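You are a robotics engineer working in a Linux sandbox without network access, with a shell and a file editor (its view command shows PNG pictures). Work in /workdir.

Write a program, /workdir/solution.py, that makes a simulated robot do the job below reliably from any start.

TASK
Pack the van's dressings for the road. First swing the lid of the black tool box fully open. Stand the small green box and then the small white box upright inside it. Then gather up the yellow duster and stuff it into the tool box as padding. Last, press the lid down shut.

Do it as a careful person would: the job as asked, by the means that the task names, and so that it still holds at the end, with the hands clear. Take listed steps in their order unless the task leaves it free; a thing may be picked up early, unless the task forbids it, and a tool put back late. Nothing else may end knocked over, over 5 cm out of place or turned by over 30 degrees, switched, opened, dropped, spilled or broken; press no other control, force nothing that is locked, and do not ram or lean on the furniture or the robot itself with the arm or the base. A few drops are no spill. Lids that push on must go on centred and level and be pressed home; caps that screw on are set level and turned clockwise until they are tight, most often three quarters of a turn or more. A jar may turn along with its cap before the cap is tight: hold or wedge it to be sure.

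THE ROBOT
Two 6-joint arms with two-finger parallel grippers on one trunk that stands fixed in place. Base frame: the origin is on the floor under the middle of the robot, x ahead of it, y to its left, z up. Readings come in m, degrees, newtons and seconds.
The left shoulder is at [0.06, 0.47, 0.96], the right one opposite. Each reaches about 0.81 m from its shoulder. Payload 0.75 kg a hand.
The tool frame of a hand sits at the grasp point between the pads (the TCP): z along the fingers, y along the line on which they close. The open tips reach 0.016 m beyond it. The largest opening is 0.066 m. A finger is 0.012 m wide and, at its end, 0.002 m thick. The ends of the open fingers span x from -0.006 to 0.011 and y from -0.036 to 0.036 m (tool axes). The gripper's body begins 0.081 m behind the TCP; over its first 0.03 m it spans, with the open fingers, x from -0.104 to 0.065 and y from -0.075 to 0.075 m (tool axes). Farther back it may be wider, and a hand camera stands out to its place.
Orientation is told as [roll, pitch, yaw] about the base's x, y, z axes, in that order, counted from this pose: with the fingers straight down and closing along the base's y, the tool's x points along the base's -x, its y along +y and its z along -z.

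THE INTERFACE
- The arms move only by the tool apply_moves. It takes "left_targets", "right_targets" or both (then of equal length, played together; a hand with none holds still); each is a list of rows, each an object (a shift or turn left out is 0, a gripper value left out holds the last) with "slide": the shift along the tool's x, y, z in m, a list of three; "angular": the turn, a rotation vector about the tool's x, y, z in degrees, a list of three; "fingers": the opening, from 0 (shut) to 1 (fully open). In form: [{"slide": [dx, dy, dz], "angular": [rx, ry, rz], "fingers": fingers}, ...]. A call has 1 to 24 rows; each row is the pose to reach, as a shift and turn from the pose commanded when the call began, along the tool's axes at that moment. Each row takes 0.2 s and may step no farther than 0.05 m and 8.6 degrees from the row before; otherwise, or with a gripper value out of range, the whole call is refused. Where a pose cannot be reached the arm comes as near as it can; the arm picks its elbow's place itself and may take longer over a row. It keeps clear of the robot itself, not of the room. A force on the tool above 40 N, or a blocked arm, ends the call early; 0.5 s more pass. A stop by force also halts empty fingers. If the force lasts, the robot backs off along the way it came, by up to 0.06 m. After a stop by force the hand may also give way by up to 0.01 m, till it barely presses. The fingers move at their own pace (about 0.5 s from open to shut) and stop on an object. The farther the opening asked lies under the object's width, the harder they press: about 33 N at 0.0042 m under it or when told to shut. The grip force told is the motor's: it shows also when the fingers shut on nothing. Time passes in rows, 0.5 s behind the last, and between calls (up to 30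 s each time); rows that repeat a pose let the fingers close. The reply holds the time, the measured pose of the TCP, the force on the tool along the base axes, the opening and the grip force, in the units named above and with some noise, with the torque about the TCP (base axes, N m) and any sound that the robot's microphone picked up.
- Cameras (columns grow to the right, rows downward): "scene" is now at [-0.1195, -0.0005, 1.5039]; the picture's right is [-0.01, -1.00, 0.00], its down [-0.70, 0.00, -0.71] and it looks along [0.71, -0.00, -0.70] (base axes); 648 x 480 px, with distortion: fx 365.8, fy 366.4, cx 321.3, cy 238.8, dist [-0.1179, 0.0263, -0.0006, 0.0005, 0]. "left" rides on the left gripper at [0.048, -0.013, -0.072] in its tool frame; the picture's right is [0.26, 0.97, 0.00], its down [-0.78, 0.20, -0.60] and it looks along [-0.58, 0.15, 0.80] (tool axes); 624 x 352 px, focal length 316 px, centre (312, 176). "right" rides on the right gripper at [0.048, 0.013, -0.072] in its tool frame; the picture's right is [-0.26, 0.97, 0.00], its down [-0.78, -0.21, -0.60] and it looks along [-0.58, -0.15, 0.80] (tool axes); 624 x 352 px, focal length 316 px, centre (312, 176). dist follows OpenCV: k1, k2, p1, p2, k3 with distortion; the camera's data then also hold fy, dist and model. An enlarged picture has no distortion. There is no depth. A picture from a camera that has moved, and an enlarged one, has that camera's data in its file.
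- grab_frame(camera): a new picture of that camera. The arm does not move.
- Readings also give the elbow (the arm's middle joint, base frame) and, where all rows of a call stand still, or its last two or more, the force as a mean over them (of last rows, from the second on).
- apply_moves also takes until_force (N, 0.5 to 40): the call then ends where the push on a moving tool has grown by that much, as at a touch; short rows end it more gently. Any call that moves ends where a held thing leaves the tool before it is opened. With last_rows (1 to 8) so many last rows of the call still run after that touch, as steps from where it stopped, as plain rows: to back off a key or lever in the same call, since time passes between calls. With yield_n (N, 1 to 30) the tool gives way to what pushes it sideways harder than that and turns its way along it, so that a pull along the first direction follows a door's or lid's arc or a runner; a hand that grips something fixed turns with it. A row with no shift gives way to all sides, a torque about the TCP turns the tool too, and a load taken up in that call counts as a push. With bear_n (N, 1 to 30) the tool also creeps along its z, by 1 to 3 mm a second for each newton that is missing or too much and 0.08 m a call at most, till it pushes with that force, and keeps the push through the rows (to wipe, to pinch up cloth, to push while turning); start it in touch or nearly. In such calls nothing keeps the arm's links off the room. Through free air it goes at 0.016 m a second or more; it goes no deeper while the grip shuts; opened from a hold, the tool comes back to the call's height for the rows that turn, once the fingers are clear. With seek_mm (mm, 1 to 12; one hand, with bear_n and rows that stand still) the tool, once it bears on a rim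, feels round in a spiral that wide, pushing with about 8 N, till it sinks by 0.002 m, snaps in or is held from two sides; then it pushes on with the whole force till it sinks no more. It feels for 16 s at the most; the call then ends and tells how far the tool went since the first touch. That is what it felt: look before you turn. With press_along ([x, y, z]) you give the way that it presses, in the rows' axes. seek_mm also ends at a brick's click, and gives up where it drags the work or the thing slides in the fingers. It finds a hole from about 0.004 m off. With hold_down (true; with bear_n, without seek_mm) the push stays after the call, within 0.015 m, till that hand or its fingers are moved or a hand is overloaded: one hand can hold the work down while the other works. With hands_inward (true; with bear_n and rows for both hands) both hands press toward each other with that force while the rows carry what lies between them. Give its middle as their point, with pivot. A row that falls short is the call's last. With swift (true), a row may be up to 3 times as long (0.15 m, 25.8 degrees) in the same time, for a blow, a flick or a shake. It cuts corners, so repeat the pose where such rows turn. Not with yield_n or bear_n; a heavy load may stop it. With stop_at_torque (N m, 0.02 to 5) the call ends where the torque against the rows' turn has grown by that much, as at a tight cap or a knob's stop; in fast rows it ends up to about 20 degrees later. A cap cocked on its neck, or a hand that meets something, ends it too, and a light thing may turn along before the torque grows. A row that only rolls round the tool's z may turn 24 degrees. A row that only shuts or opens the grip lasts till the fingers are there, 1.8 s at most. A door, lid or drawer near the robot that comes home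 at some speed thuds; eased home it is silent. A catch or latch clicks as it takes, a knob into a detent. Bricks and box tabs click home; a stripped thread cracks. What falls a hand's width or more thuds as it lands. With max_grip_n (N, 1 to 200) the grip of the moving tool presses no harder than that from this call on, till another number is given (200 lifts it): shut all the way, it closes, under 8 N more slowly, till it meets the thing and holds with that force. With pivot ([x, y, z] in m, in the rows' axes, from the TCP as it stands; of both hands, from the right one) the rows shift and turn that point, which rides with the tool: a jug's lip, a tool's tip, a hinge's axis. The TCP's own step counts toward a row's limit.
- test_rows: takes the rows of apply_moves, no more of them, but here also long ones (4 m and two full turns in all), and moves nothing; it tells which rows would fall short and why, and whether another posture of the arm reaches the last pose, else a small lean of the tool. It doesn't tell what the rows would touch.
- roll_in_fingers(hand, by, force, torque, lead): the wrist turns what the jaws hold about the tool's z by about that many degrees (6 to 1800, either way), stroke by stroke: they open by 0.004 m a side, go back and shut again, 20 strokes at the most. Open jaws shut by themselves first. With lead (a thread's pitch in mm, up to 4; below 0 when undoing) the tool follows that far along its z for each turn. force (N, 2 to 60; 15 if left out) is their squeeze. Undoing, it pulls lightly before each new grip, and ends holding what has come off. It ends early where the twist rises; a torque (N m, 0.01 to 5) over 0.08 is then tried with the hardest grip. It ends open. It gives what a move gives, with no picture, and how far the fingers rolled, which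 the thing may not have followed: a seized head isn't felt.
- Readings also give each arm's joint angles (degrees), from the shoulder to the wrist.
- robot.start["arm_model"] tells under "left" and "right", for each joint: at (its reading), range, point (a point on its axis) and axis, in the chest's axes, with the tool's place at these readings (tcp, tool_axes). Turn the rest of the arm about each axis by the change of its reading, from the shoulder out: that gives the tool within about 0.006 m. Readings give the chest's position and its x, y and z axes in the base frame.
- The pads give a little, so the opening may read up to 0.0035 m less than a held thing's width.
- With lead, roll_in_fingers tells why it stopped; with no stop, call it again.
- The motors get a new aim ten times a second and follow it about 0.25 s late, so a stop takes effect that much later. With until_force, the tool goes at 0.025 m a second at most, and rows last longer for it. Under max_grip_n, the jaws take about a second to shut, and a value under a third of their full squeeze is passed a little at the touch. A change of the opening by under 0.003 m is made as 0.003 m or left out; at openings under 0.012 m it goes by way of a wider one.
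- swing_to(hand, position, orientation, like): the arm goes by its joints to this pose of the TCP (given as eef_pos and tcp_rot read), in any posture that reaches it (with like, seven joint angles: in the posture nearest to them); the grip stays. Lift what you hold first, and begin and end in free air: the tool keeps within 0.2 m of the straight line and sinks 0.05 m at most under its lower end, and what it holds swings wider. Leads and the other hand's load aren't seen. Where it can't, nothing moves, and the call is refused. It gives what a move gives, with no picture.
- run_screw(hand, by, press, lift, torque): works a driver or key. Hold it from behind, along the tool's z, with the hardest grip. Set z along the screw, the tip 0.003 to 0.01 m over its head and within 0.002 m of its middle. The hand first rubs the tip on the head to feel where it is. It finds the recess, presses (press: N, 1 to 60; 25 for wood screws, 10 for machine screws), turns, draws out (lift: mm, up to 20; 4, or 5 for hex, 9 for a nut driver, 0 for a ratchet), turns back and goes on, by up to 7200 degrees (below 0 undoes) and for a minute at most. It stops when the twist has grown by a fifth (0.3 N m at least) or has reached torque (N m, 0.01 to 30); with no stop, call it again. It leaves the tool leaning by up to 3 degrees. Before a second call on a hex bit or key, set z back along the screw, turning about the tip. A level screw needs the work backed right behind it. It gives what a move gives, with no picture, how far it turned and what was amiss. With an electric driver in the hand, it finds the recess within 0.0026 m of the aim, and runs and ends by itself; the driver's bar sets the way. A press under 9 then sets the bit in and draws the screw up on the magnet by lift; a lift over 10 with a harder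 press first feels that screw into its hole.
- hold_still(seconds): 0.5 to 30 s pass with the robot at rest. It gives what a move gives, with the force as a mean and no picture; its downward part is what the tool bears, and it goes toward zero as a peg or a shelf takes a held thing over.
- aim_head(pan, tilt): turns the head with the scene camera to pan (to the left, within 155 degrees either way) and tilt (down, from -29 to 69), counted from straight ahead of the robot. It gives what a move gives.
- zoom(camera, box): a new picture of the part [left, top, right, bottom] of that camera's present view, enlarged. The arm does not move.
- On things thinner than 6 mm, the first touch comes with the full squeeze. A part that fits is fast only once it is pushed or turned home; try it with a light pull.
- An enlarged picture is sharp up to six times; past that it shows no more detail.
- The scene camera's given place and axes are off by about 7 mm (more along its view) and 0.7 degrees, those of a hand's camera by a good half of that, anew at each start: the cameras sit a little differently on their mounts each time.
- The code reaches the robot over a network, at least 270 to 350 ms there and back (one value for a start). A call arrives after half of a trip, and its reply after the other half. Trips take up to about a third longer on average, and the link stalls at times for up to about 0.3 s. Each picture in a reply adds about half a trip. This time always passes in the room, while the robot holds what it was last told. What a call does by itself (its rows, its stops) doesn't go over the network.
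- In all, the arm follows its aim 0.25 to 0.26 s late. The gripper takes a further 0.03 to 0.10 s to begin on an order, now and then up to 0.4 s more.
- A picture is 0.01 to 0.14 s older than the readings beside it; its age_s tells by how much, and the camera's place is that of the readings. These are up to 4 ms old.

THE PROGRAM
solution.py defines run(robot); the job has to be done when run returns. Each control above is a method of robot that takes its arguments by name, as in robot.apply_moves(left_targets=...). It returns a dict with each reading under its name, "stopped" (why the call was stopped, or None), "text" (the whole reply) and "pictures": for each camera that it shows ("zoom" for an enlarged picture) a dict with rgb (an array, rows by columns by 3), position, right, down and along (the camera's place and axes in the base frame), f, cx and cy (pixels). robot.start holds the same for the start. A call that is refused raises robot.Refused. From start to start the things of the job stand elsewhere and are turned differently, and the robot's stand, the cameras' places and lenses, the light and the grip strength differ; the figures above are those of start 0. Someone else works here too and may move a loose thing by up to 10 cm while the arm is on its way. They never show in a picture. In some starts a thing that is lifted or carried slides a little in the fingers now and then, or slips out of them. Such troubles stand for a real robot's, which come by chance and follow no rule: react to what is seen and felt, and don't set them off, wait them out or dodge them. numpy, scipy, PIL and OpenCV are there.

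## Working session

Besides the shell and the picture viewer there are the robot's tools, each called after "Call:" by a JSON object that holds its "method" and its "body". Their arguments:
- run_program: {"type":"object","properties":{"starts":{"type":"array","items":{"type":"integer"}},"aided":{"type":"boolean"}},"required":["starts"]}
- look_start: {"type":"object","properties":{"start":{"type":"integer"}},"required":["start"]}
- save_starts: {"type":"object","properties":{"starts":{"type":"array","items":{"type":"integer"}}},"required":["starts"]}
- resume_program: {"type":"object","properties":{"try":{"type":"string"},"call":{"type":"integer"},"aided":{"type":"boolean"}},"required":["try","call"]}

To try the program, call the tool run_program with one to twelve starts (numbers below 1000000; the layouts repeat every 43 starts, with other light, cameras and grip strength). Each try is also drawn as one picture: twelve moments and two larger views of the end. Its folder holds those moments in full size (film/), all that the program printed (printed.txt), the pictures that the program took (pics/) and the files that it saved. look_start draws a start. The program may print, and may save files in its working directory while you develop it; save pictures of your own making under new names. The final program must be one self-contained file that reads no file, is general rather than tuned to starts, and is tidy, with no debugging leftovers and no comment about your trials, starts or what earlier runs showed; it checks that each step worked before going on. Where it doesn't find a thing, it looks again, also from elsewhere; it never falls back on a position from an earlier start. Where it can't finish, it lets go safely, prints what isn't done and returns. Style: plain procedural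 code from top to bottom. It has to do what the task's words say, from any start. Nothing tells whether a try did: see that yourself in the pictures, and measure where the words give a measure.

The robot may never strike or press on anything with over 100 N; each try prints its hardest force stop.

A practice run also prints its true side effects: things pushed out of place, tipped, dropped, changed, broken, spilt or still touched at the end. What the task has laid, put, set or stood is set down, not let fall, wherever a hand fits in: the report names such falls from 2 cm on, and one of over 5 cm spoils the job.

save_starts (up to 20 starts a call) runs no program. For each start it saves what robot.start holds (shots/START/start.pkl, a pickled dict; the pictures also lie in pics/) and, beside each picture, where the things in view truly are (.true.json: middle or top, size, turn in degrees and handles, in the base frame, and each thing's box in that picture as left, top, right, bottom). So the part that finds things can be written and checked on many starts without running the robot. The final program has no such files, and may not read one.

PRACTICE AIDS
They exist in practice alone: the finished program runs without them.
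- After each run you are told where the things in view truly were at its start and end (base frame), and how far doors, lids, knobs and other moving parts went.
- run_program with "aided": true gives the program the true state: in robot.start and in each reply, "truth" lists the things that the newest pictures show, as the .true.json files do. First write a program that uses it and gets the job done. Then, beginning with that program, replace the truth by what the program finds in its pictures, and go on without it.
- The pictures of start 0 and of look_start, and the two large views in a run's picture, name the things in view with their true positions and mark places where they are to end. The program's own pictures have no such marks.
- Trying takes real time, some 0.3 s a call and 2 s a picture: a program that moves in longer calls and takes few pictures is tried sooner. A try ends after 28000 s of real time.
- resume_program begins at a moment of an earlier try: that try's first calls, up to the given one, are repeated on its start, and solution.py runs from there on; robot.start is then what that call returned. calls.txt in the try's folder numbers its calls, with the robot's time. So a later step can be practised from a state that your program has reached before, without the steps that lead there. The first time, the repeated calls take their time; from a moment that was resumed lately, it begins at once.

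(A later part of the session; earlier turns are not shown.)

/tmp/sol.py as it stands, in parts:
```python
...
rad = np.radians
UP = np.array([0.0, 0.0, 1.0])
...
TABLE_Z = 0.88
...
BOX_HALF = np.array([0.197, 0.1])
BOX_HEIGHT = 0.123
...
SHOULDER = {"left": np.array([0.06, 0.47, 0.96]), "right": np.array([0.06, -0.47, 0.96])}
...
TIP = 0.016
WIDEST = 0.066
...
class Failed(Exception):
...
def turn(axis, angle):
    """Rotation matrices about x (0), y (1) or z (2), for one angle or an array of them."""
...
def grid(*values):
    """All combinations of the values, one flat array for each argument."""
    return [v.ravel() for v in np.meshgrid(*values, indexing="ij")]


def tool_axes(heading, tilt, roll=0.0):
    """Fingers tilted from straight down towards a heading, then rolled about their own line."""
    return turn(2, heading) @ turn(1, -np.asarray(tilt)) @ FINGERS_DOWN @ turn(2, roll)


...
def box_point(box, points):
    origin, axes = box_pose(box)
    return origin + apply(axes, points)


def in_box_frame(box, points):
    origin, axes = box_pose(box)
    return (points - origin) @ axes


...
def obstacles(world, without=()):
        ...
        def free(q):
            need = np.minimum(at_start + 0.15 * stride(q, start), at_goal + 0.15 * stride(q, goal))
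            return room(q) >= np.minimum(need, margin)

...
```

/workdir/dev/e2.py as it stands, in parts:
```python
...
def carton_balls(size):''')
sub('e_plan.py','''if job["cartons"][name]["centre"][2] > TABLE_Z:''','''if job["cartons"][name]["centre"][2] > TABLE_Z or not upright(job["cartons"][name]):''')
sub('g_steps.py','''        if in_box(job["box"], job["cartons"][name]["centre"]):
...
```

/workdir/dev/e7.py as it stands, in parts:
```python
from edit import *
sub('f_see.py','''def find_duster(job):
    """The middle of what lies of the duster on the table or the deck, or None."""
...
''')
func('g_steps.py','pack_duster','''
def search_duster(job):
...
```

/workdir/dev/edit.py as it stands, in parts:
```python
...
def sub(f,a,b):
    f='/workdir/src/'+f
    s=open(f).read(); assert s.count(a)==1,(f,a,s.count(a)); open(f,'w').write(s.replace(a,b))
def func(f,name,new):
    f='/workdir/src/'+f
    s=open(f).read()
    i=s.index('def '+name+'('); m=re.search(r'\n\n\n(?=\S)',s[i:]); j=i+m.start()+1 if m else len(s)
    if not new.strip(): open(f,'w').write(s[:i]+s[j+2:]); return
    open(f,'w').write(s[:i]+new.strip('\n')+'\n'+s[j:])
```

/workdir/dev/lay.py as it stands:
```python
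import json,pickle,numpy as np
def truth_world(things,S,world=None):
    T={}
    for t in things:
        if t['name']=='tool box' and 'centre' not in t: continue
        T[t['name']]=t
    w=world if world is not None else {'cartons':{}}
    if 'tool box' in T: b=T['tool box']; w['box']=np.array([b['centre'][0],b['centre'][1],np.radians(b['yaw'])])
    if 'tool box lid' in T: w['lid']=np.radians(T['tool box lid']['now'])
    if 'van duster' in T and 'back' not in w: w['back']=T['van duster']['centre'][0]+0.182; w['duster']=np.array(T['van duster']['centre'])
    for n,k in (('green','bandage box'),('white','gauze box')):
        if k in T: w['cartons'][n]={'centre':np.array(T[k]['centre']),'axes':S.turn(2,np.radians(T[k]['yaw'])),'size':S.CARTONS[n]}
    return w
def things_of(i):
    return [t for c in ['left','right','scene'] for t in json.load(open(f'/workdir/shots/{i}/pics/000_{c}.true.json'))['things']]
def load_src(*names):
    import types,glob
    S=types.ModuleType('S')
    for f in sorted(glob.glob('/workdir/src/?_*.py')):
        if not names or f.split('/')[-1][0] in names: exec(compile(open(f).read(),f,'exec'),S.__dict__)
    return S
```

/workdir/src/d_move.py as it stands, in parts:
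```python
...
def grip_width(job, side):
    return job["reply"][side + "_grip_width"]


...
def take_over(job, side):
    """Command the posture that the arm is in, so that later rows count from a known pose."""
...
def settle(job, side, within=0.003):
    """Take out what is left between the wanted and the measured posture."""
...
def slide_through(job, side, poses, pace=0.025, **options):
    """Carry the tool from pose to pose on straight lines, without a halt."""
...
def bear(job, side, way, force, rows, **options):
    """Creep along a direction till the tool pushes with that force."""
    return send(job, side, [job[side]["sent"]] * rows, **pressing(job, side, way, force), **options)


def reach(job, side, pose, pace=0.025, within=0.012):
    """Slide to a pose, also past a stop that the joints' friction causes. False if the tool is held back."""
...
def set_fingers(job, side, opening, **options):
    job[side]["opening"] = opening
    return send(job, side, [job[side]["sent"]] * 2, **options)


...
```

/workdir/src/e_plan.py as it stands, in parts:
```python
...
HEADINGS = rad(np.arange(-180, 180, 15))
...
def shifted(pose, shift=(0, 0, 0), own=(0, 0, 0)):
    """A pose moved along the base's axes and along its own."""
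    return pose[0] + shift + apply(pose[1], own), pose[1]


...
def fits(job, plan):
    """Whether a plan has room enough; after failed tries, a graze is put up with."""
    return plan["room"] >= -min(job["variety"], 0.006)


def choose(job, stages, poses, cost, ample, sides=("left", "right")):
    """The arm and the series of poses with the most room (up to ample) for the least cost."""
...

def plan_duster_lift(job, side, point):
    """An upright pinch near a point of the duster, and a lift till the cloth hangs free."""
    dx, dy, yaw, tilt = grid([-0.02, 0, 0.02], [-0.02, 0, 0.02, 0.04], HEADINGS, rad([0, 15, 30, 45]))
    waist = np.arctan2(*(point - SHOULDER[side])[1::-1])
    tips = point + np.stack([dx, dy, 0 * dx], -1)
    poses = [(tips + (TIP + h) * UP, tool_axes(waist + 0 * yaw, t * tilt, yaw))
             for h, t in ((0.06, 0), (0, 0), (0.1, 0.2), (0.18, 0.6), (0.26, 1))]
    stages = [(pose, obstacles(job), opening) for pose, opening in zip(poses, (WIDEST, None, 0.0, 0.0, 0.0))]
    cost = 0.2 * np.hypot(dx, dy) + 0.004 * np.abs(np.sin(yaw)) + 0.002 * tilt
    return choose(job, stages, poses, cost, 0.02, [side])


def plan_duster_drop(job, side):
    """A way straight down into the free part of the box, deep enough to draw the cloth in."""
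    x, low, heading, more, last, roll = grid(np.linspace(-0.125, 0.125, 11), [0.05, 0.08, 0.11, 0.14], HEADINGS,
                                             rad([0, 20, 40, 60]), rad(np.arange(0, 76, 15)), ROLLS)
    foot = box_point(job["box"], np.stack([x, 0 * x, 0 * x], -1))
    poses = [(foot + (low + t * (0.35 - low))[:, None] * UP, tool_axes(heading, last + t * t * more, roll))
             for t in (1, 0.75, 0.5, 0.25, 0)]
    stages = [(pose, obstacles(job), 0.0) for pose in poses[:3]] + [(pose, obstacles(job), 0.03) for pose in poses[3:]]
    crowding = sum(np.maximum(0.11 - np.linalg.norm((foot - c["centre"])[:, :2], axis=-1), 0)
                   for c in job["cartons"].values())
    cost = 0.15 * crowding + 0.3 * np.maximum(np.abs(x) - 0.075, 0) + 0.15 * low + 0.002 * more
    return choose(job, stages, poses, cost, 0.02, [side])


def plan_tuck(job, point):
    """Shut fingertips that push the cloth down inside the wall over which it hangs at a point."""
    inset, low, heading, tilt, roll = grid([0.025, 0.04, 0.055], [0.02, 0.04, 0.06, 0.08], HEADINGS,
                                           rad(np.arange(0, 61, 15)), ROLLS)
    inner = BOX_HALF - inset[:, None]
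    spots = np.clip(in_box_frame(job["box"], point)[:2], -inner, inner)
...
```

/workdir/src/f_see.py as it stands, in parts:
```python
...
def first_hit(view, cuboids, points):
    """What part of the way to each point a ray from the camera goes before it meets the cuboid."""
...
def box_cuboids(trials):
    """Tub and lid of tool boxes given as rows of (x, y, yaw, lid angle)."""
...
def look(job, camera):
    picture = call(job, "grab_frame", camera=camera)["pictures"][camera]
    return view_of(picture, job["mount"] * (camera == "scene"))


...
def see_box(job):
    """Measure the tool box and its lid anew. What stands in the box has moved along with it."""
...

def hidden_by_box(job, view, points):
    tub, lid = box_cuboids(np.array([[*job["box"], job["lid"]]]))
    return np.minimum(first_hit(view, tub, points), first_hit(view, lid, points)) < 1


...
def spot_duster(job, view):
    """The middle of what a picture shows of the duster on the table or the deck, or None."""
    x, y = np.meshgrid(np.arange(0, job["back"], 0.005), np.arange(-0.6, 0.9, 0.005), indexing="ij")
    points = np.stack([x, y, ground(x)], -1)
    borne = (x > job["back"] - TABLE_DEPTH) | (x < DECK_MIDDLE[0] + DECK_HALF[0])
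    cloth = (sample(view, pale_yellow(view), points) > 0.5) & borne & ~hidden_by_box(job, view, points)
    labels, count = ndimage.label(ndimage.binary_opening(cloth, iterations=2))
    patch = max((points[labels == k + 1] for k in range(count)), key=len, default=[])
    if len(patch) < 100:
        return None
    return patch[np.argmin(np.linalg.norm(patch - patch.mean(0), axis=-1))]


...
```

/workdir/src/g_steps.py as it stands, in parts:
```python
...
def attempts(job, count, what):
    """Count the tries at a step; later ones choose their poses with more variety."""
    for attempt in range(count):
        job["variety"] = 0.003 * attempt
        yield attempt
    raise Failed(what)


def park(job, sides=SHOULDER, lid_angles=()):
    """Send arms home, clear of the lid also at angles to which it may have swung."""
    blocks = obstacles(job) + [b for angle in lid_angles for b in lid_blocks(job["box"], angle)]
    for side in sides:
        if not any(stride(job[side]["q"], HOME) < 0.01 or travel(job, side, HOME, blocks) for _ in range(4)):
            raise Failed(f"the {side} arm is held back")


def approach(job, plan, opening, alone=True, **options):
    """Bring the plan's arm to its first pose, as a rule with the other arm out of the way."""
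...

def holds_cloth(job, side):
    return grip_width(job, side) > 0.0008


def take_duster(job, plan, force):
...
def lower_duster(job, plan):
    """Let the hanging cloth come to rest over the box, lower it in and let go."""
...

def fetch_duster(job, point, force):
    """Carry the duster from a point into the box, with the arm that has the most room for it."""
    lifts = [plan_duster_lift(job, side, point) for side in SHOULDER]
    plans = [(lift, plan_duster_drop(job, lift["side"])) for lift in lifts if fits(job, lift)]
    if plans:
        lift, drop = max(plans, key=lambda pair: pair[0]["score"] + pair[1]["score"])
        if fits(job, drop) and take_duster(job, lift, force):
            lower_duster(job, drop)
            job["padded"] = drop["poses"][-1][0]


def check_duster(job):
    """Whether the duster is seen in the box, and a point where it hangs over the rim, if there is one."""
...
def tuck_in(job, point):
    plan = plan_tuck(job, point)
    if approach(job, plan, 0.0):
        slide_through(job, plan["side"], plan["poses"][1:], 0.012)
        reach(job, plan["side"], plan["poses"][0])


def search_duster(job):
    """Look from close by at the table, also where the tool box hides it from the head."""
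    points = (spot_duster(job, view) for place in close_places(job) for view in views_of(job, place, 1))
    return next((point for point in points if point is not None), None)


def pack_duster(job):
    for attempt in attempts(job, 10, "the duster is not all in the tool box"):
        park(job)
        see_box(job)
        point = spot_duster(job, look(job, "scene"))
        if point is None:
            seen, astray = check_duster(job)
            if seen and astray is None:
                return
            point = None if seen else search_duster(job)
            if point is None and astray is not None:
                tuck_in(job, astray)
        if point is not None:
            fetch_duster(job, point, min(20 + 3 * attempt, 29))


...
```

```bash
cd /workdir/dev; python3 rep.py ../runs/029_*; python3 showlog.py ../runs/029_start170 24 110 | cut -c1-220
```

```text
029_start119 L33 b[  44 -245   32] t0 g[ -20 -340   40] t0 cloth max[246  62  27] box moved 1/1 F27 cpu22
     o o D21 c193/184 TUCK15 c168/201 TUCK15 c167/202 TUCK15 c166/204 TUCK13 c168/204 TUCK16 c163/202 TUCK13 c159/204 TUCK12 c155/203 TUCK13 c159/204 TUCK12 Not done: the duster is not all in the tool box
029_start131 L2 b[-236  146   32] t0 g[-398   73   40] t0 cloth max[141  85  18] box moved 1/1 F28 cpu14
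     o o D15 D26 c0/0 c374/0 c342/0 
029_start137 L8 b[-370  -51   32] t0 g[-355   46   40] t0 cloth max[226  99 124] box moved 0/0 F34 cpu35 332:stopped in row 5 (left hand): the force 
     o o D13 c0/0 c0/0 c532/97 TUCK2 c0/0 c0/0 c506/108 TUCK2 c0/0 c0/0 c529/104 TUCK2 c0/0 c0/0 c0/0 c0/0 c0/0 c60/4 c0/0 c84/8 c528/94 TUCK2 c0/0 c494/100 TUCK2 c0/0 c0/0 c0/0 c0/0 c24/77 Not done: the duster is not all in the tool box
take_duster -> False
029_start152 L23 b[259  -5  32] t0 g[414  18  40] t0 cloth max[160  93  23] box moved 0/0 F29 cpu14
     o o D24 D24 c237/0 c221/0 c314/0 
029_start166 L37 b[329  36  32] t0 g[445  47  40] t0 cloth max[161  77  20] box moved 2/2 F31 cpu14
     o o D21 D24 c264/0 c279/0 c202/0 
029_start170 L41 b[ 39 275  32] t0 g[ 81 380  40] t0 cloth max[ 98 135 115] box moved 0/0 F35 cpu24 43:stopped in row 1 (left hand): the force  64:stopped in row 1 (left hand): the force  87:stopped in row 1 (left hand): the force  104:stopped in row 1 (left hand): the force  122:stopped in row 1 (left hand): the force  143:stopped in row 1 (left hand): the force  159:stopped in row 1 (left hand): the force  178:stopped in row 1 (left hand): the force  200:stopped in row 1 (left hand): the force 
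     o o D21 D25 D25 D33 D14 D22 D23 D14 D19 D22 Not done: the duster is not all in the tool box
24 ap l 43.4 [474 400 954] e [-1 0 -2] F [-13 3 -2] g65.9/0
25 ap l 45.1 [472 399 902] e [-3 -1 -2] F [2 1 6] g65.9/0
26 ap l 47.8 [476 397 898] e [2 -2 -6] F [8 -1 24] g65.9/0
27 ap l 50.4 [476 394 897] e [2 -6 -7] F [0 -2 24] g1.4/33
28 sw l 51.5 [476 394 898] e [0 0 0] F [1 0 3] g1.4/32
29 ap l 55.2 [474 402 1154] e [0 1 -2] F [0 -1 -7] g1.4/33
   # take_duster -> True
   # SPOIL 0.021 [-0.    -0.097  0.16 ]
   # DROP room 0.021 [-0.    -0.097  0.16 ]
30 ap l 59.2 [454 117 1230] e [-1 0 -1] F [-12 11 -9] g1.4/33
31 hold_still 
32 ap l 64.6 [452 117 1038] e [-2 1 -2] F [1 -1 6] g1.4/32
33 ap l 66.8 [452 117 1038] e [-2 1 -2] F [1 -1 1] g30.6/0
34 ap l 69.6 [452 116 1180] e [-1 0 -2] F [1 -3 -8] g30.6/0
35 ap l 73.2 [299 470 1155] e [-1 0 -2] F [12 0 7] g30.6/0
36 zoom scene
   # fitbox [0.456 0.02 ] -178.9 lid 105.4  0.44
37 grab_frame scene
   # spot_duster -> [0.545 0.165 0.88 ]
   # plan_duster_lift left left room 0.017 pick None cpu 0.0
   # plan_duster_lift right None room -1.0 pick None cpu 0.0
38 ap l 77.0 [299 470 1155] e [-1 0 -2] F [0 0 -1] g65.5/0
39 ap l 82.6 [498 294 1037] e .. F [-16 7 -5] g65.5/0
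40 ap l 85.4 [524 204 956] e [-1 -2 -1] F [-19 12 -5] g65.5/0
41 ap l 87.0 [522 204 902] e [-3 -1 -3] F [2 -1 5] g65.5/0
42 ap l 89.8 [523 204 898] e [-2 -1 -7] F [4 -1 29] g65.9/0
43 ap l 91.1 [513 192 897] e [-12 -14 -7] F [7 -4 4] g5.8/0 stops so far: 1, the hardest at 42 N stopped in row 1 (left hand): the force on the tool passed its limit at 42 N (the readings are from after the stop); the co
44 sw l 92.1 [513 192 897] e [0 0 0] F [10 -6 5] g5.8/0 stops so far: 1, the hardest at 42 N
45 sw l 93.1 [513 192 897] e [0 0 0] F [11 -6 5] g5.8/0 stops so far: 1, the hardest at 42 N
46 ap l 96.3 [523 205 1152] e [-1 0 -5] F [2 -2 -4] g0.0/25 stops so far: 1, the hardest at 42 N
   # take_duster -> True
   # DROP room 0.025 [0.075 0.    0.08 ]
47 ap l 102.0 [486 197 1204] e .. F [14 -12 12] g0.0/26 stops so far: 1, the hardest at 42 N
48 ap l 107.6 [417 99 1261] e .. F [-8 11 -9] g0.0/26 stops so far: 1, the hardest at 42 N
49 ap l 111.2 [380 18 1229] e [-1 0 -2] F [-6 13 -10] g0.0/25 stops so far: 1, the hardest at 42 N
50 hold_still 
51 ap l 118.6 [380 20 958] e [-1 1 -3] F [1 -2 7] g0.0/26 stops so far: 1, the hardest at 42 N
52 ap l 119.6 [380 19 958] e [-1 1 -2] F [1 -2 6] g0.0/25 stops so far: 1, the hardest at 42 N
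53 ap l 121.4 [381 20 957] e [0 2 -4] F [-4 8 -5] g29.9/0 stops so far: 1, the hardest at 42 N
54 ap l 124.8 [380 19 1156] e [0 1 -7] F [8 -10 2] g29.9/0 stops so far: 1, the hardest at 42 N
55 ap l 130.4 [373 396 1159] e .. F [12 -4 8] g29.9/0 stops so far: 1, the hardest at 42 N
56 ap l 133.0 [299 470 1154] e [-1 0 -3] F [12 -1 7] g29.9/0 stops so far: 1, the hardest at 42 N
57 zoom scene
   # fitbox [0.456 0.019] -178.9 lid 105.4  0.44
58 grab_frame scene
   # spot_duster -> [0.54  0.165 0.88 ]
   # plan_duster_lift left left room 0.018 pick None cpu 0.0
   # plan_duster_lift right None room -1.0 pick None cpu 0.0
59 ap l 136.8 [299 470 1154] e [-1 0 -3] F [0 0 0] g65.9/0 stops so far: 1, the hardest at 42 N
60 ap l 142.6 [496 294 1036] e .. F [-7 3 1] g65.9/0 stops so far: 1, the hardest at 42 N
61 ap l 145.4 [518 205 956] e [-2 0 -1] F [-18 11 -3] g65.9/0 stops so far: 1, the hardest at 42 N
62 ap l 147.0 [517 204 902] e [-3 -1 -2] F [3 -1 5] g65.9/0 stops so far: 1, the hardest at 42 N
63 ap l 149.8 [518 204 898] e [-2 -1 -7] F [5 -1 32] g65.9/0 stops so far: 1, the hardest at 42 N
64 ap l 151.0 [508 191 897] e [-12 -14 -7] F [-4 2 -2] g11.9/0 stops so far: 2, the hardest at 46 N stopped in row 1 (left hand): the force on the tool passed its limit at 46 N (the readings are from after the stop); the
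65 sw l 152.0 [507 191 897] e [0 0 0] F [0 0 0] g11.9/0 stops so far: 2, the hardest at 46 N
66 sw l 153.0 [507 191 897] e [0 0 0] F [-6 2 -2] g11.9/0 stops so far: 2, the hardest at 46 N
67 ap l 156.2 [521 207 1155] e [2 2 -2] F [0 -2 -6] g0.0/25 stops so far: 2, the hardest at 46 N
   # take_duster -> True
   # DROP room 0.025 [0.075 0.    0.08 ]
68 ap l 161.9 [474 160 1249] e .. F [18 -11 18] g0.0/25 stops so far: 2, the hardest at 46 N
69 ap l 167.5 [406 51 1272] e [25 33 41] F [11 -13 11] g0.0/25 stops so far: 2, the hardest at 46 N
70 ap l 170.9 [380 18 1227] e [0 -1 -3] F [2 -2 7] g0.0/25 stops so far: 2, the hardest at 46 N
71 ap l 172.1 [380 17 1232] e [0 -1 2] F [-8 16 -13] g0.0/26 stops so far: 2, the hardest at 46 N
72 hold_still 
73 ap l 179.5 [380 20 959] e [-1 2 -1] F [1 -2 6] g0.0/26 stops so far: 2, the hardest at 46 N
74 ap l 180.5 [380 20 959] e [-1 2 -2] F [2 -3 6] g0.0/25 stops so far: 2, the hardest at 46 N
75 ap l 182.3 [380 21 957] e [0 3 -3] F [-5 9 -4] g29.9/0 stops so far: 2, the hardest at 46 N
76 ap l 185.7 [379 18 1152] e [-2 0 -10] F [2 -4 -3] g29.9/0 stops so far: 2, the hardest at 46 N
77 ap l 191.3 [373 396 1160] e .. F [12 -4 8] g29.9/0 stops so far: 2, the hardest at 46 N
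78 ap l 193.9 [299 469 1154] e [-1 -1 -3] F [10 0 7] g29.9/0 stops so far: 2, the hardest at 46 N
79 zoom scene
   # fitbox [0.456 0.02 ] -178.9 lid 105.4  0.44
80 grab_frame scene
   # spot_duster -> [0.54  0.165 0.88 ]
   # plan_duster_lift left left room 0.017 pick None cpu 0.1
   # plan_duster_lift right None room -1.0 pick None cpu 0.0
81 ap l 197.7 [299 469 1154] e [-1 -1 -3] F [0 -1 -2] g65.9/0 stops so far: 2, the hardest at 46 N
82 ap l 203.3 [495 293 1035] e .. F [-16 7 -5] g65.9/0 stops so far: 2, the hardest at 46 N
83 ap l 206.1 [520 203 955] e [0 -3 -1] F [-21 12 -5] g65.9/0 stops so far: 2, the hardest at 46 N
84 ap l 207.2 [519 205 955] e [-1 0 -1] F [-20 11 -6] g65.9/0 stops so far: 2, the hardest at 46 N
85 ap l 208.8 [518 207 902] e [-1 2 -3] F [3 -2 6] g65.9/0 stops so far: 2, the hardest at 46 N
86 ap l 211.6 [519 207 898] e [-1 1 -7] F [2 1 34] g65.9/0 stops so far: 2, the hardest at 46 N
87 ap l 213.0 [506 191 897] e [-13 -14 -8] F [-3 2 1] g1.8/0 stops so far: 3, the hardest at 56 N stopped in row 1 (left hand): the force on the tool passed its limit at 56 N (the readings are from after the stop); the c
88 sw l 214.0 [506 191 897] e [0 0 0] F [5 -3 4] g1.8/0 stops so far: 3, the hardest at 56 N
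89 sw l 215.0 [506 191 897] e [0 0 0] F [5 -3 4] g1.8/0 stops so far: 3, the hardest at 56 N
90 ap l 219.4 [519 207 1153] e [0 1 -4] F [16 -9 8] g0.0/25 stops so far: 3, the hardest at 56 N
   # take_duster -> True
   # DROP room 0.033 [ 0.075 -0.     0.08 ]
91 ap l 225.0 [445 109 1262] e .. F [-9 12 -14] g0.0/25 stops so far: 3, the hardest at 56 N
92 ap l 229.2 [378 19 1230] e [-3 0 0] F [-5 14 -10] g0.0/25 stops so far: 3, the hardest at 56 N
93 hold_still 
94 ap l 236.6 [381 20 958] e [0 1 -3] F [1 -3 7] g0.0/25 stops so far: 3, the hardest at 56 N
95 ap l 238.4 [381 21 957] e [0 2 -4] F [0 -1 0] g29.9/0 stops so far: 3, the hardest at 56 N
96 ap l 241.8 [381 18 1160] e [0 0 -3] F [5 -9 1] g29.9/0 stops so far: 3, the hardest at 56 N
97 ap l 246.0 [299 470 1153] e [-1 0 -4] F [12 -1 6] g29.9/0 stops so far: 3, the hardest at 56 N
98 zoom scene
   # fitbox [0.456 0.019] -178.9 lid 105.4  0.44
99 grab_frame scene
   # spot_duster -> [0.54  0.165 0.88 ]
   # plan_duster_lift left left room 0.017 pick None cpu 0.1
   # plan_duster_lift right None room -1.0 pick None cpu 0.0
100 ap l 249.8 [299 470 1153] e [-1 0 -4] F [-1 1 -2] g65.9/0 stops so far: 3, the hardest at 56 N
101 ap l 254.4 [539 205 954] e [-1 0 -2] F [-20 11 -4] g65.9/0 stops so far: 3, the hardest at 56 N
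102 ap l 256.0 [538 204 902] e [-1 -1 -2] F [4 -1 6] g65.9/0 stops so far: 3, the hardest at 56 N
103 ap l 258.8 [539 204 898] e [-1 -1 -7] F [5 0 34] g65.9/0 stops so far: 3, the hardest at 56 N
104 ap l 259.9 [531 191 898] e [-9 -15 -7] F [6 -4 2] g23.4/0 stops so far: 4, the hardest at 56 N stopped in row 1 (left hand): the force on the tool passed its limit at 52 N (the readings are from after the stop); the 
105 sw l 260.9 [530 190 898] e [-1 0 0] F [-10 6 -2] g23.4/0 stops so far: 4, the hardest at 56 N
106 sw l 261.9 [530 190 898] e [0 0 0] F [1 -1 0] g23.4/0 stops so far: 4, the hardest at 56 N
107 ap l 266.3 [540 206 1150] e [0 1 -5] F [17 -9 9] g0.0/23 stops so far: 4, the hardest at 56 N
   # take_duster -> True
   # DROP room 0.014 [ 0.075 -0.     0.05 ]
108 ap l 272.0 [454 110 1261] e .. F [-6 6 -5] g0.0/23 stops so far: 4, the hardest at 56 N
109 ap l 276.2 [379 19 1230] e [-2 0 0] F [-7 15 -13] g0.0/23 stops so far: 4, the hardest at 56 N
110 hold_still 
```

```bash
cd /workdir; python3 -c "
import cv2,glob,numpy as np
rows=[]
for r in ['029_start170','029_start119','029_start137']:
    fs=sorted(glob.glob('runs/%s/pics/*_zoom.png'%r))
    fs=[f for f in fs if int(f.split('/')[-1][:3])>30]
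    idx=np.linspace(0,len(fs)-1,4).astype(int)
    row=[]
    for i in idx:
        im=cv2.resize(cv2.imread(fs[i]),(480,356)); cv2.putText(im,r[-3:]+' '+fs[i].split('/')[-1],(4,16),0,.55,(0,0,255),2); row.append(im)
    rows.append(np.hstack(row))
cv2.imwrite('/tmp/a.jpg',np.vstack(rows))
"
```

```text
(no output)
```

View /tmp/a.jpg

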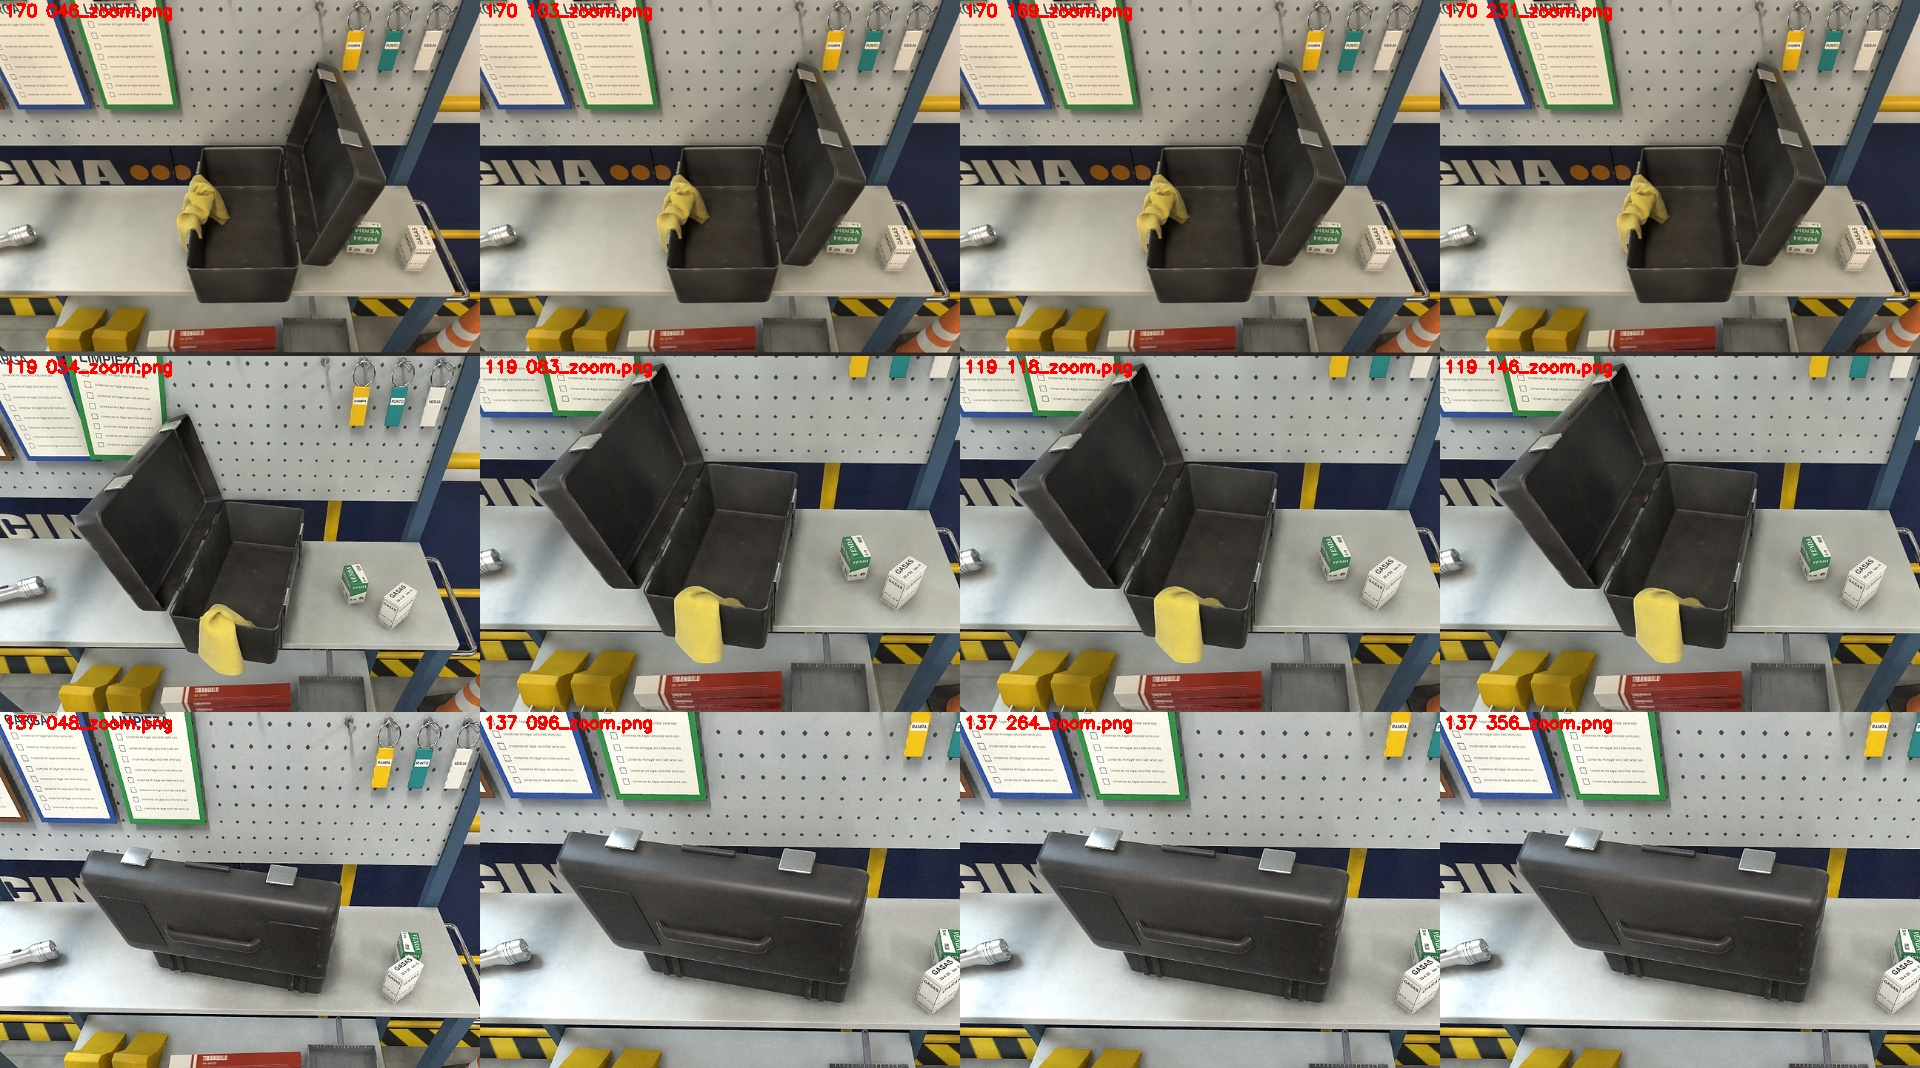

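```bash
cd /workdir/dev; cat > /tmp/gw.py <<'E'
import pickle,glob,numpy as np
for r in sorted(glob.glob('/workdir/runs/02[3-9]_*')):
    try: L=pickle.load(open(r+'/log.pkl','rb'))
    except Exception as e: continue
    out=[]
    for i,d in enumerate(L):
        if any(n.startswith('take_duster -> True') for n in d['note']):
            s=L[i-1]['side']; w=[]
            for e in L[i-3:i+6]:
                if s+'_grip_width' in e and e[s+'_finger_force']>10: w.append(round(e[s+'_grip_width']*1e3,1))
            out.append((min(w) if w else None, max(w) if w else None))
    print(r[-12:],out[:3])
E
python3 /tmp/gw.py; cat dbg.py
```

```text
023_start130 [(2.0, 2.0)]
023_start132 [(None, None)]
023_start136 [(1.0, 1.3)]
023_start138 [(2.0, 2.5)]
023_start139 [(2.0, 2.0)]
023_start141 [(2.0, 2.0)]
023_start142 [(2.0, 2.0)]
023_start143 [(2.2, 3.7)]
023_start144 [(2.6, 2.9)]
023_start145 [(1.8, 1.8)]
023_start146 [(1.9, 2.1)]
023_start147 [(2.6, 2.9)]
024_start148 [(None, None)]
024_start149 [(None, None)]
024_start150 [(3.7, 4.3)]
024_start151 [(None, None)]
024_start152 [(1.5, 1.9)]
024_start153 [(2.0, 2.0)]
024_start154 [(2.9, 2.9)]
024_start156 [(2.1, 2.1)]
024_start157 [(None, None)]
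024_start158 [(2.2, 2.2)]
024_start160 []
024_start161 [(1.8, 1.9)]
025_start129 []
025_start131 []
025_start133 []
025_start134 []
025_start135 []
025_start137 []
026_start129 []
026_start133 []
026_start137 []
026_start140 []
027_start152 [(1.5, 1.9)]
027_start155 [(None, None)]
027_start159 [(3.3, 3.3)]
027_start160 [(None, None)]
027_start162 [(3.1, 3.1)]
027_start163 [(2.0, 5.4)]
027_start164 [(2.1, 2.1)]
027_start165 [(1.8, 1.8)]
027_start166 [(2.1, 5.9)]
027_start167 [(1.9, 4.3)]
027_start168 [(2.5, 6.7)]
027_start169 [(2.2, 2.2)]
028_start119 [(None, None)]
028_start131 [(None, None)]
028_start135 [(6.3, 6.6)]
028_start137 [(2.1, 2.1)]
028_start170 [(1.4, 1.8)]
028_start171 [(1.9, 1.9)]
029_start119 [(2.2, 2.6)]
029_start131 [(1.8, 1.9), (3.9, 4.1)]
029_start137 [(1.8, 1.8)]
029_start152 [(1.5, 1.5), (3.1, 3.1)]
029_start166 [(2.1, 4.9), (None, None)]
029_start170 [(1.4, 1.4), (0.0, 0.0), (0.0, 0.0)]


# ---- development only
import pickle, time
_LOG = []
_call = call
def call(job, control, **arguments):
    r = _call(job, control, **arguments)
    d = {k: v for k, v in r.items() if k != 'pictures'}
    side = arguments.get('hand') or ('left' if 'left_targets' in arguments else 'right' if 'right_targets' in arguments else None)
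    d.update(tag=control, side=side, args={k: v for k, v in arguments.items() if 'targets' not in k},
             want={s: job[s].get('q') for s in ('left', 'right')}, slack={s: job[s].get('slack') for s in ('left', 'right')},
             trim={s: job[s].get('trim') for s in ('left', 'right')}, note=list(_NOTES), cpu=time.process_time(),
             rows=len(arguments.get(f'{side}_targets', [])),
             world=pickle.loads(pickle.dumps({k: job.get(k) for k in ('box', 'lid', 'cartons', 'back')})))
    _NOTES.clear()
    _LOG.append(d)
    pickle.dump(_LOG, open('log.pkl', 'wb'))
    if 'truth' in r: job['truth'] = r['truth']
    return r
_NOTES = []
def note(*a):
    _NOTES.append(' '.join(str(np.round(x, 3)) if isinstance(x, (float, np.ndarray, np.floating)) else str(x) for x in a))
def use_truth(job):
    T = {}
    for t in job.get('truth') or job['robot'].start['truth']:
        if t['name'] == 'tool box' and 'centre' not in t: continue
        T[t['name']] = t
    if 'tool box' in T: b = T['tool box']; job['box'] = np.array([b['centre'][0], b['centre'][1], rad(b['yaw'])])
    if 'tool box lid' in T: job['lid'] = rad(T['tool box lid']['now'])
    if 'van duster' in T and 'back' not in job: job['back'] = T['van duster']['centre'][0] + 0.182
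    for n, k in (('green', 'bandage box'), ('white', 'gauze box')):
        if k in T: job['cartons'][n] = {'centre': np.array(T[k]['centre']), 'axes': turn(2, rad(T[k]['yaw'])), 'size': CARTONS[n]}
    return T
```

```bash
cd /workdir/dev; cat > /tmp/gw.py <<'E'
import pickle,glob,numpy as np
for r in ['023_start132','024_start148','024_start149','024_start151','024_start157','027_start155','027_start160','028_start119','029_start166','023_start136']:
    L=pickle.load(open('/workdir/runs/'+r+'/log.pkl','rb'))
    for i,d in enumerate(L):
        if any(n.startswith('take_duster -> True') for n in d['note']):
            s=L[i-1]['side']
            print(r,[(round(e[s+'_grip_width']*1e3,1),round(e[s+'_finger_force']), bool(e.get('stopped'))) for e in L[i-4:i+7] if s+'_grip_width' in e])
E
python3 /tmp/gw.py
```

```text
023_start132 [(66.0, 0, False), (2.4, 3, False), (2.4, 4, False), (2.4, 4, False), (2.4, 3, False), (2.4, 3, False), (2.4, 4, False), (2.4, 4, False), (2.4, 4, False), (30.2, 0, False), (30.2, 0, False)]
024_start148 [(65.8, 0, False), (3.5, 9, False), (3.4, 8, False), (3.0, 7, False), (3.0, 6, False), (3.0, 7, False), (3.0, 7, False), (30.1, 0, False), (30.1, 0, False), (30.1, 0, False)]
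024_start149 [(65.6, 0, False), (3.6, 6, False), (2.6, 4, False), (2.4, 3, False), (2.4, 3, False), (2.4, 3, False), (2.4, 3, False), (2.4, 3, False), (2.4, 3, False), (2.4, 4, False), (30.2, 0, False)]
024_start151 [(65.8, 0, False), (3.5, 8, False), (3.3, 7, False), (3.3, 6, False), (3.3, 6, False), (3.3, 6, False), (3.3, 6, False), (30.1, 0, False), (30.1, 0, False), (30.1, 0, False)]
024_start157 [(65.5, 0, False), (7.3, 7, False), (7.3, 7, False), (7.0, 7, False), (7.0, 7, False), (6.8, 6, False), (6.8, 6, False), (6.8, 6, False), (6.5, 6, False), (6.5, 6, False), (29.6, 0, False)]
027_start155 [(65.6, 0, False), (2.7, 5, False), (2.4, 4, False), (2.4, 3, False), (2.4, 3, False), (2.4, 4, False), (2.4, 3, False), (2.4, 4, False), (2.4, 3, False), (30.5, 0, False), (30.5, 0, False)]
027_start160 [(65.8, 0, False), (3.2, 6, False), (3.2, 6, False), (3.0, 5, False), (3.0, 5, False), (3.0, 5, False), (3.0, 5, False), (29.9, 0, False), (29.9, 0, False), (29.9, 0, False)]
028_start119 [(65.5, 0, False), (2.9, 9, False), (2.4, 7, False), (2.4, 7, False), (2.4, 6, False), (2.4, 6, False), (2.4, 7, False), (30.2, 0, False), (30.2, 0, False), (30.2, 0, False)]
029_start166 [(65.8, 0, False), (4.9, 22, False), (2.1, 22, False), (2.1, 22, False), (2.1, 22, False), (2.1, 22, False), (2.1, 22, False), (2.1, 22, False), (30.1, 0, False), (30.1, 0, False), (30.1, 0, False)]
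029_start166 [(66.1, 0, False), (3.2, 3, False), (3.2, 3, False), (3.2, 3, False), (3.5, 4, False), (3.5, 4, False), (3.5, 4, False), (3.5, 4, False), (30.4, 0, False), (30.4, 0, False), (30.4, 0, False)]
023_start136 [(65.8, 0, False), (1.3, 33, False), (1.3, 32, False), (1.3, 33, False), (1.0, 32, False), (1.0, 33, False), (1.0, 33, False), (1.0, 32, False), (29.9, 0, False), (29.9, 0, False), (29.9, 0, False)]
```

```bash
cd /workdir; cp -r src src_old6; cd dev; cat > /tmp/e.py <<'E'
from edit import *
func('e_plan.py','plan_tuck','')
func('e_plan.py','plan_duster_lift','''
def plan_duster_lift(job, side, point):
    """An upright pinch near a point of the duster, and a lift till the cloth hangs free."""
    dx, dy, yaw, tilt = grid([-0.02, 0, 0.02], [-0.02, 0, 0.02, 0.04], HEADINGS, rad([0, 15, 30, 45]))
    waist = np.arctan2(*(point - SHOULDER[side])[1::-1])
    tips = point + np.stack([dx, dy, 0 * dx], -1)
    poses = [(tips + (TIP + h) * UP, tool_axes(waist + 0 * yaw, t * tilt, yaw))
             for h, t in ((0.06, 0), (0, 0), (0.1, 0.2), (0.18, 0.6), (0.26, 1))]
    stages = [(pose, obstacles(job), opening) for pose, opening in zip(poses, (WIDEST, None, 0.0, 0.0, 0.0))]
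    cost = 0.2 * np.hypot(dx, dy) + 0.004 * np.abs(np.sin(yaw)) + 0.002 * tilt
    return choose(job, stages, poses, cost, 0.02, [side])


def plan_rim_lift(job, side, point):
    """A pinch astride the wall over which the duster hangs near a point, and a lift till the cloth hangs free."""
    near = in_box_frame(job["box"], point)[:2]
    across = np.argmax(np.abs(near) - BOX_HALF)
    spot = np.clip(near, 0.045 - BOX_HALF, BOX_HALF - 0.045)
    spot[across] = np.sign(near[across]) * (BOX_HALF[across] - 0.002)
    tilt, lean, twist, roll, more = grid(rad(np.arange(-60, 61, 15)), rad(np.arange(-30, 31, 10)), rad([-20, 0, 20]),
                                         [0, np.pi], rad([0, 20, 40, 60]))
    axes = turn(2, job["box"][2] + (1 - across) * np.pi / 2 + twist) @ turn(0, lean) @ tool_axes(0 * tilt, tilt, roll)
    pinch = np.tile(box_point(job["box"], [*spot, BOX_HEIGHT - 0.006]), (len(tilt), 1))
    waist = np.arctan2(*(point - SHOULDER[side])[1::-1])
    poses = [shifted((pinch, axes), own=(0, 0, -0.07)), (pinch, axes), (pinch + 0.04 * UP, axes)]
    poses += [(pinch + h * UP, turn(2, waist) @ turn(1, -t * more) @ turn(2, -waist) @ axes)
              for h, t in ((0.12, 0.4), (0.22, 1))]
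    stages = [(pose, obstacles(job), opening) for pose, opening in zip(poses, (WIDEST, WIDEST, 0.0, 0.0, 0.0))]
    cost = 0.02 * np.abs(lean) + 0.015 * np.abs(twist) + 0.004 * np.abs(tilt) + 0.002 * more
    return choose(job, stages, poses, cost, 0.015, [side])
''')
func('g_steps.py','holds_cloth','''
def holds_cloth(job, side):
    return grip_width(job, side) > 0.0006
''')
func('g_steps.py','take_duster','''
def pinch_off_table(job, side, touch, force):
    """Press the open fingertips on the cloth and pinch up a fold."""
    slide_through(job, side, [shifted(touch, 0.008 * UP)])
    bear(job, side, -UP, force, 10)
    job[side]["opening"] = 0.0
    bear(job, side, -UP, force, 7, max_grip_n=200)
    take_over(job, side)
    reach(job, side, shifted(touch, 0.02 * UP))


def pinch_off_rim(job, side, astride):
    """Close lightly on the cloth astride the wall, strip it off the rim and then hold it fast."""
    reach(job, side, astride, 0.012)
    settle(job, side)
    set_fingers(job, side, 0.0, max_grip_n=5)
    if reach(job, side, shifted(astride, 0.04 * UP), 0.006):
        set_fingers(job, side, 0.0, max_grip_n=200)


def take_duster(job, plan, on_rim, force):
    """Pinch the cloth and lift it till it hangs."""
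    if not approach(job, plan, WIDEST):
        return False
    side, (above, touch) = plan["side"], plan["poses"][:2]
    if on_rim:
        pinch_off_rim(job, side, touch)
    else:
        pinch_off_table(job, side, touch, force)
    if holds_cloth(job, side):
        slide_through(job, side, plan["poses"][2:], 0.02)
        return True
    set_fingers(job, side, WIDEST)
    reach(job, side, above)
    return False
''')
func('g_steps.py','fetch_duster','''
def fetch_duster(job, point, force):
    """Carry the duster from a point on the table or the rim into the box, with the arm that has the most room."""
    on_rim = point[2] > TABLE_Z + BOX_HEIGHT / 2
    lifts = [(plan_rim_lift if on_rim else plan_duster_lift)(job, side, point) for side in SHOULDER]
    plans = [(lift, plan_duster_drop(job, lift["side"])) for lift in lifts if fits(job, lift)]
    if plans:
        lift, drop = max(plans, key=lambda pair: pair[0]["score"] + pair[1]["score"])
        if fits(job, drop) and take_duster(job, lift, on_rim, force):
            lower_duster(job, drop)
            job["padded"] = drop["poses"][-1][0]
''')
func('g_steps.py','tuck_in','')
func('g_steps.py','pack_duster','''
def pack_duster(job):
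    for attempt in attempts(job, 10, "the duster is not all in the tool box"):
        park(job)
        see_box(job)
        point = spot_duster(job, look(job, "scene"))
        if point is None:
            seen, point = check_duster(job)
            if seen and point is None:
                return
            if not seen and (found := search_duster(job)) is not None:
                point = found
        if point is not None:
            fetch_duster(job, point, min(20 + 3 * attempt, 29))
''')
func('f_see.py','hidden_by_box','''
def hidden_by_box(job, view, points, margin=0.0):
    """Which points the camera cannot see for the tool box, and for what may hang over its rim within a margin."""
    (*tub, half), lid = box_cuboids(np.array([[*job["box"], job["lid"]]]))
    return np.minimum(first_hit(view, (*tub, half + margin), points), first_hit(view, lid, points)) < 1
''')
sub('f_see.py','& borne & ~hidden_by_box(job, view, points)','& borne & ~hidden_by_box(job, view, points, 0.035)')
E
python3 /tmp/e.py 2>&1 || (cp /tmp/e.py ./e_tmp.py; python3 e_tmp.py; rm e_tmp.py); sed -i 's/plan_tuck/plan_rim_lift/' wrap.py rep.py; grep -n "tuck" ../src/*.py; ./mk.sh dev/exp6.py
```

```text
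Traceback (most recent call last):
  File "/tmp/e.py", line 1, in <module>
    from edit import *
ModuleNotFoundError: No module named 'edit'
```

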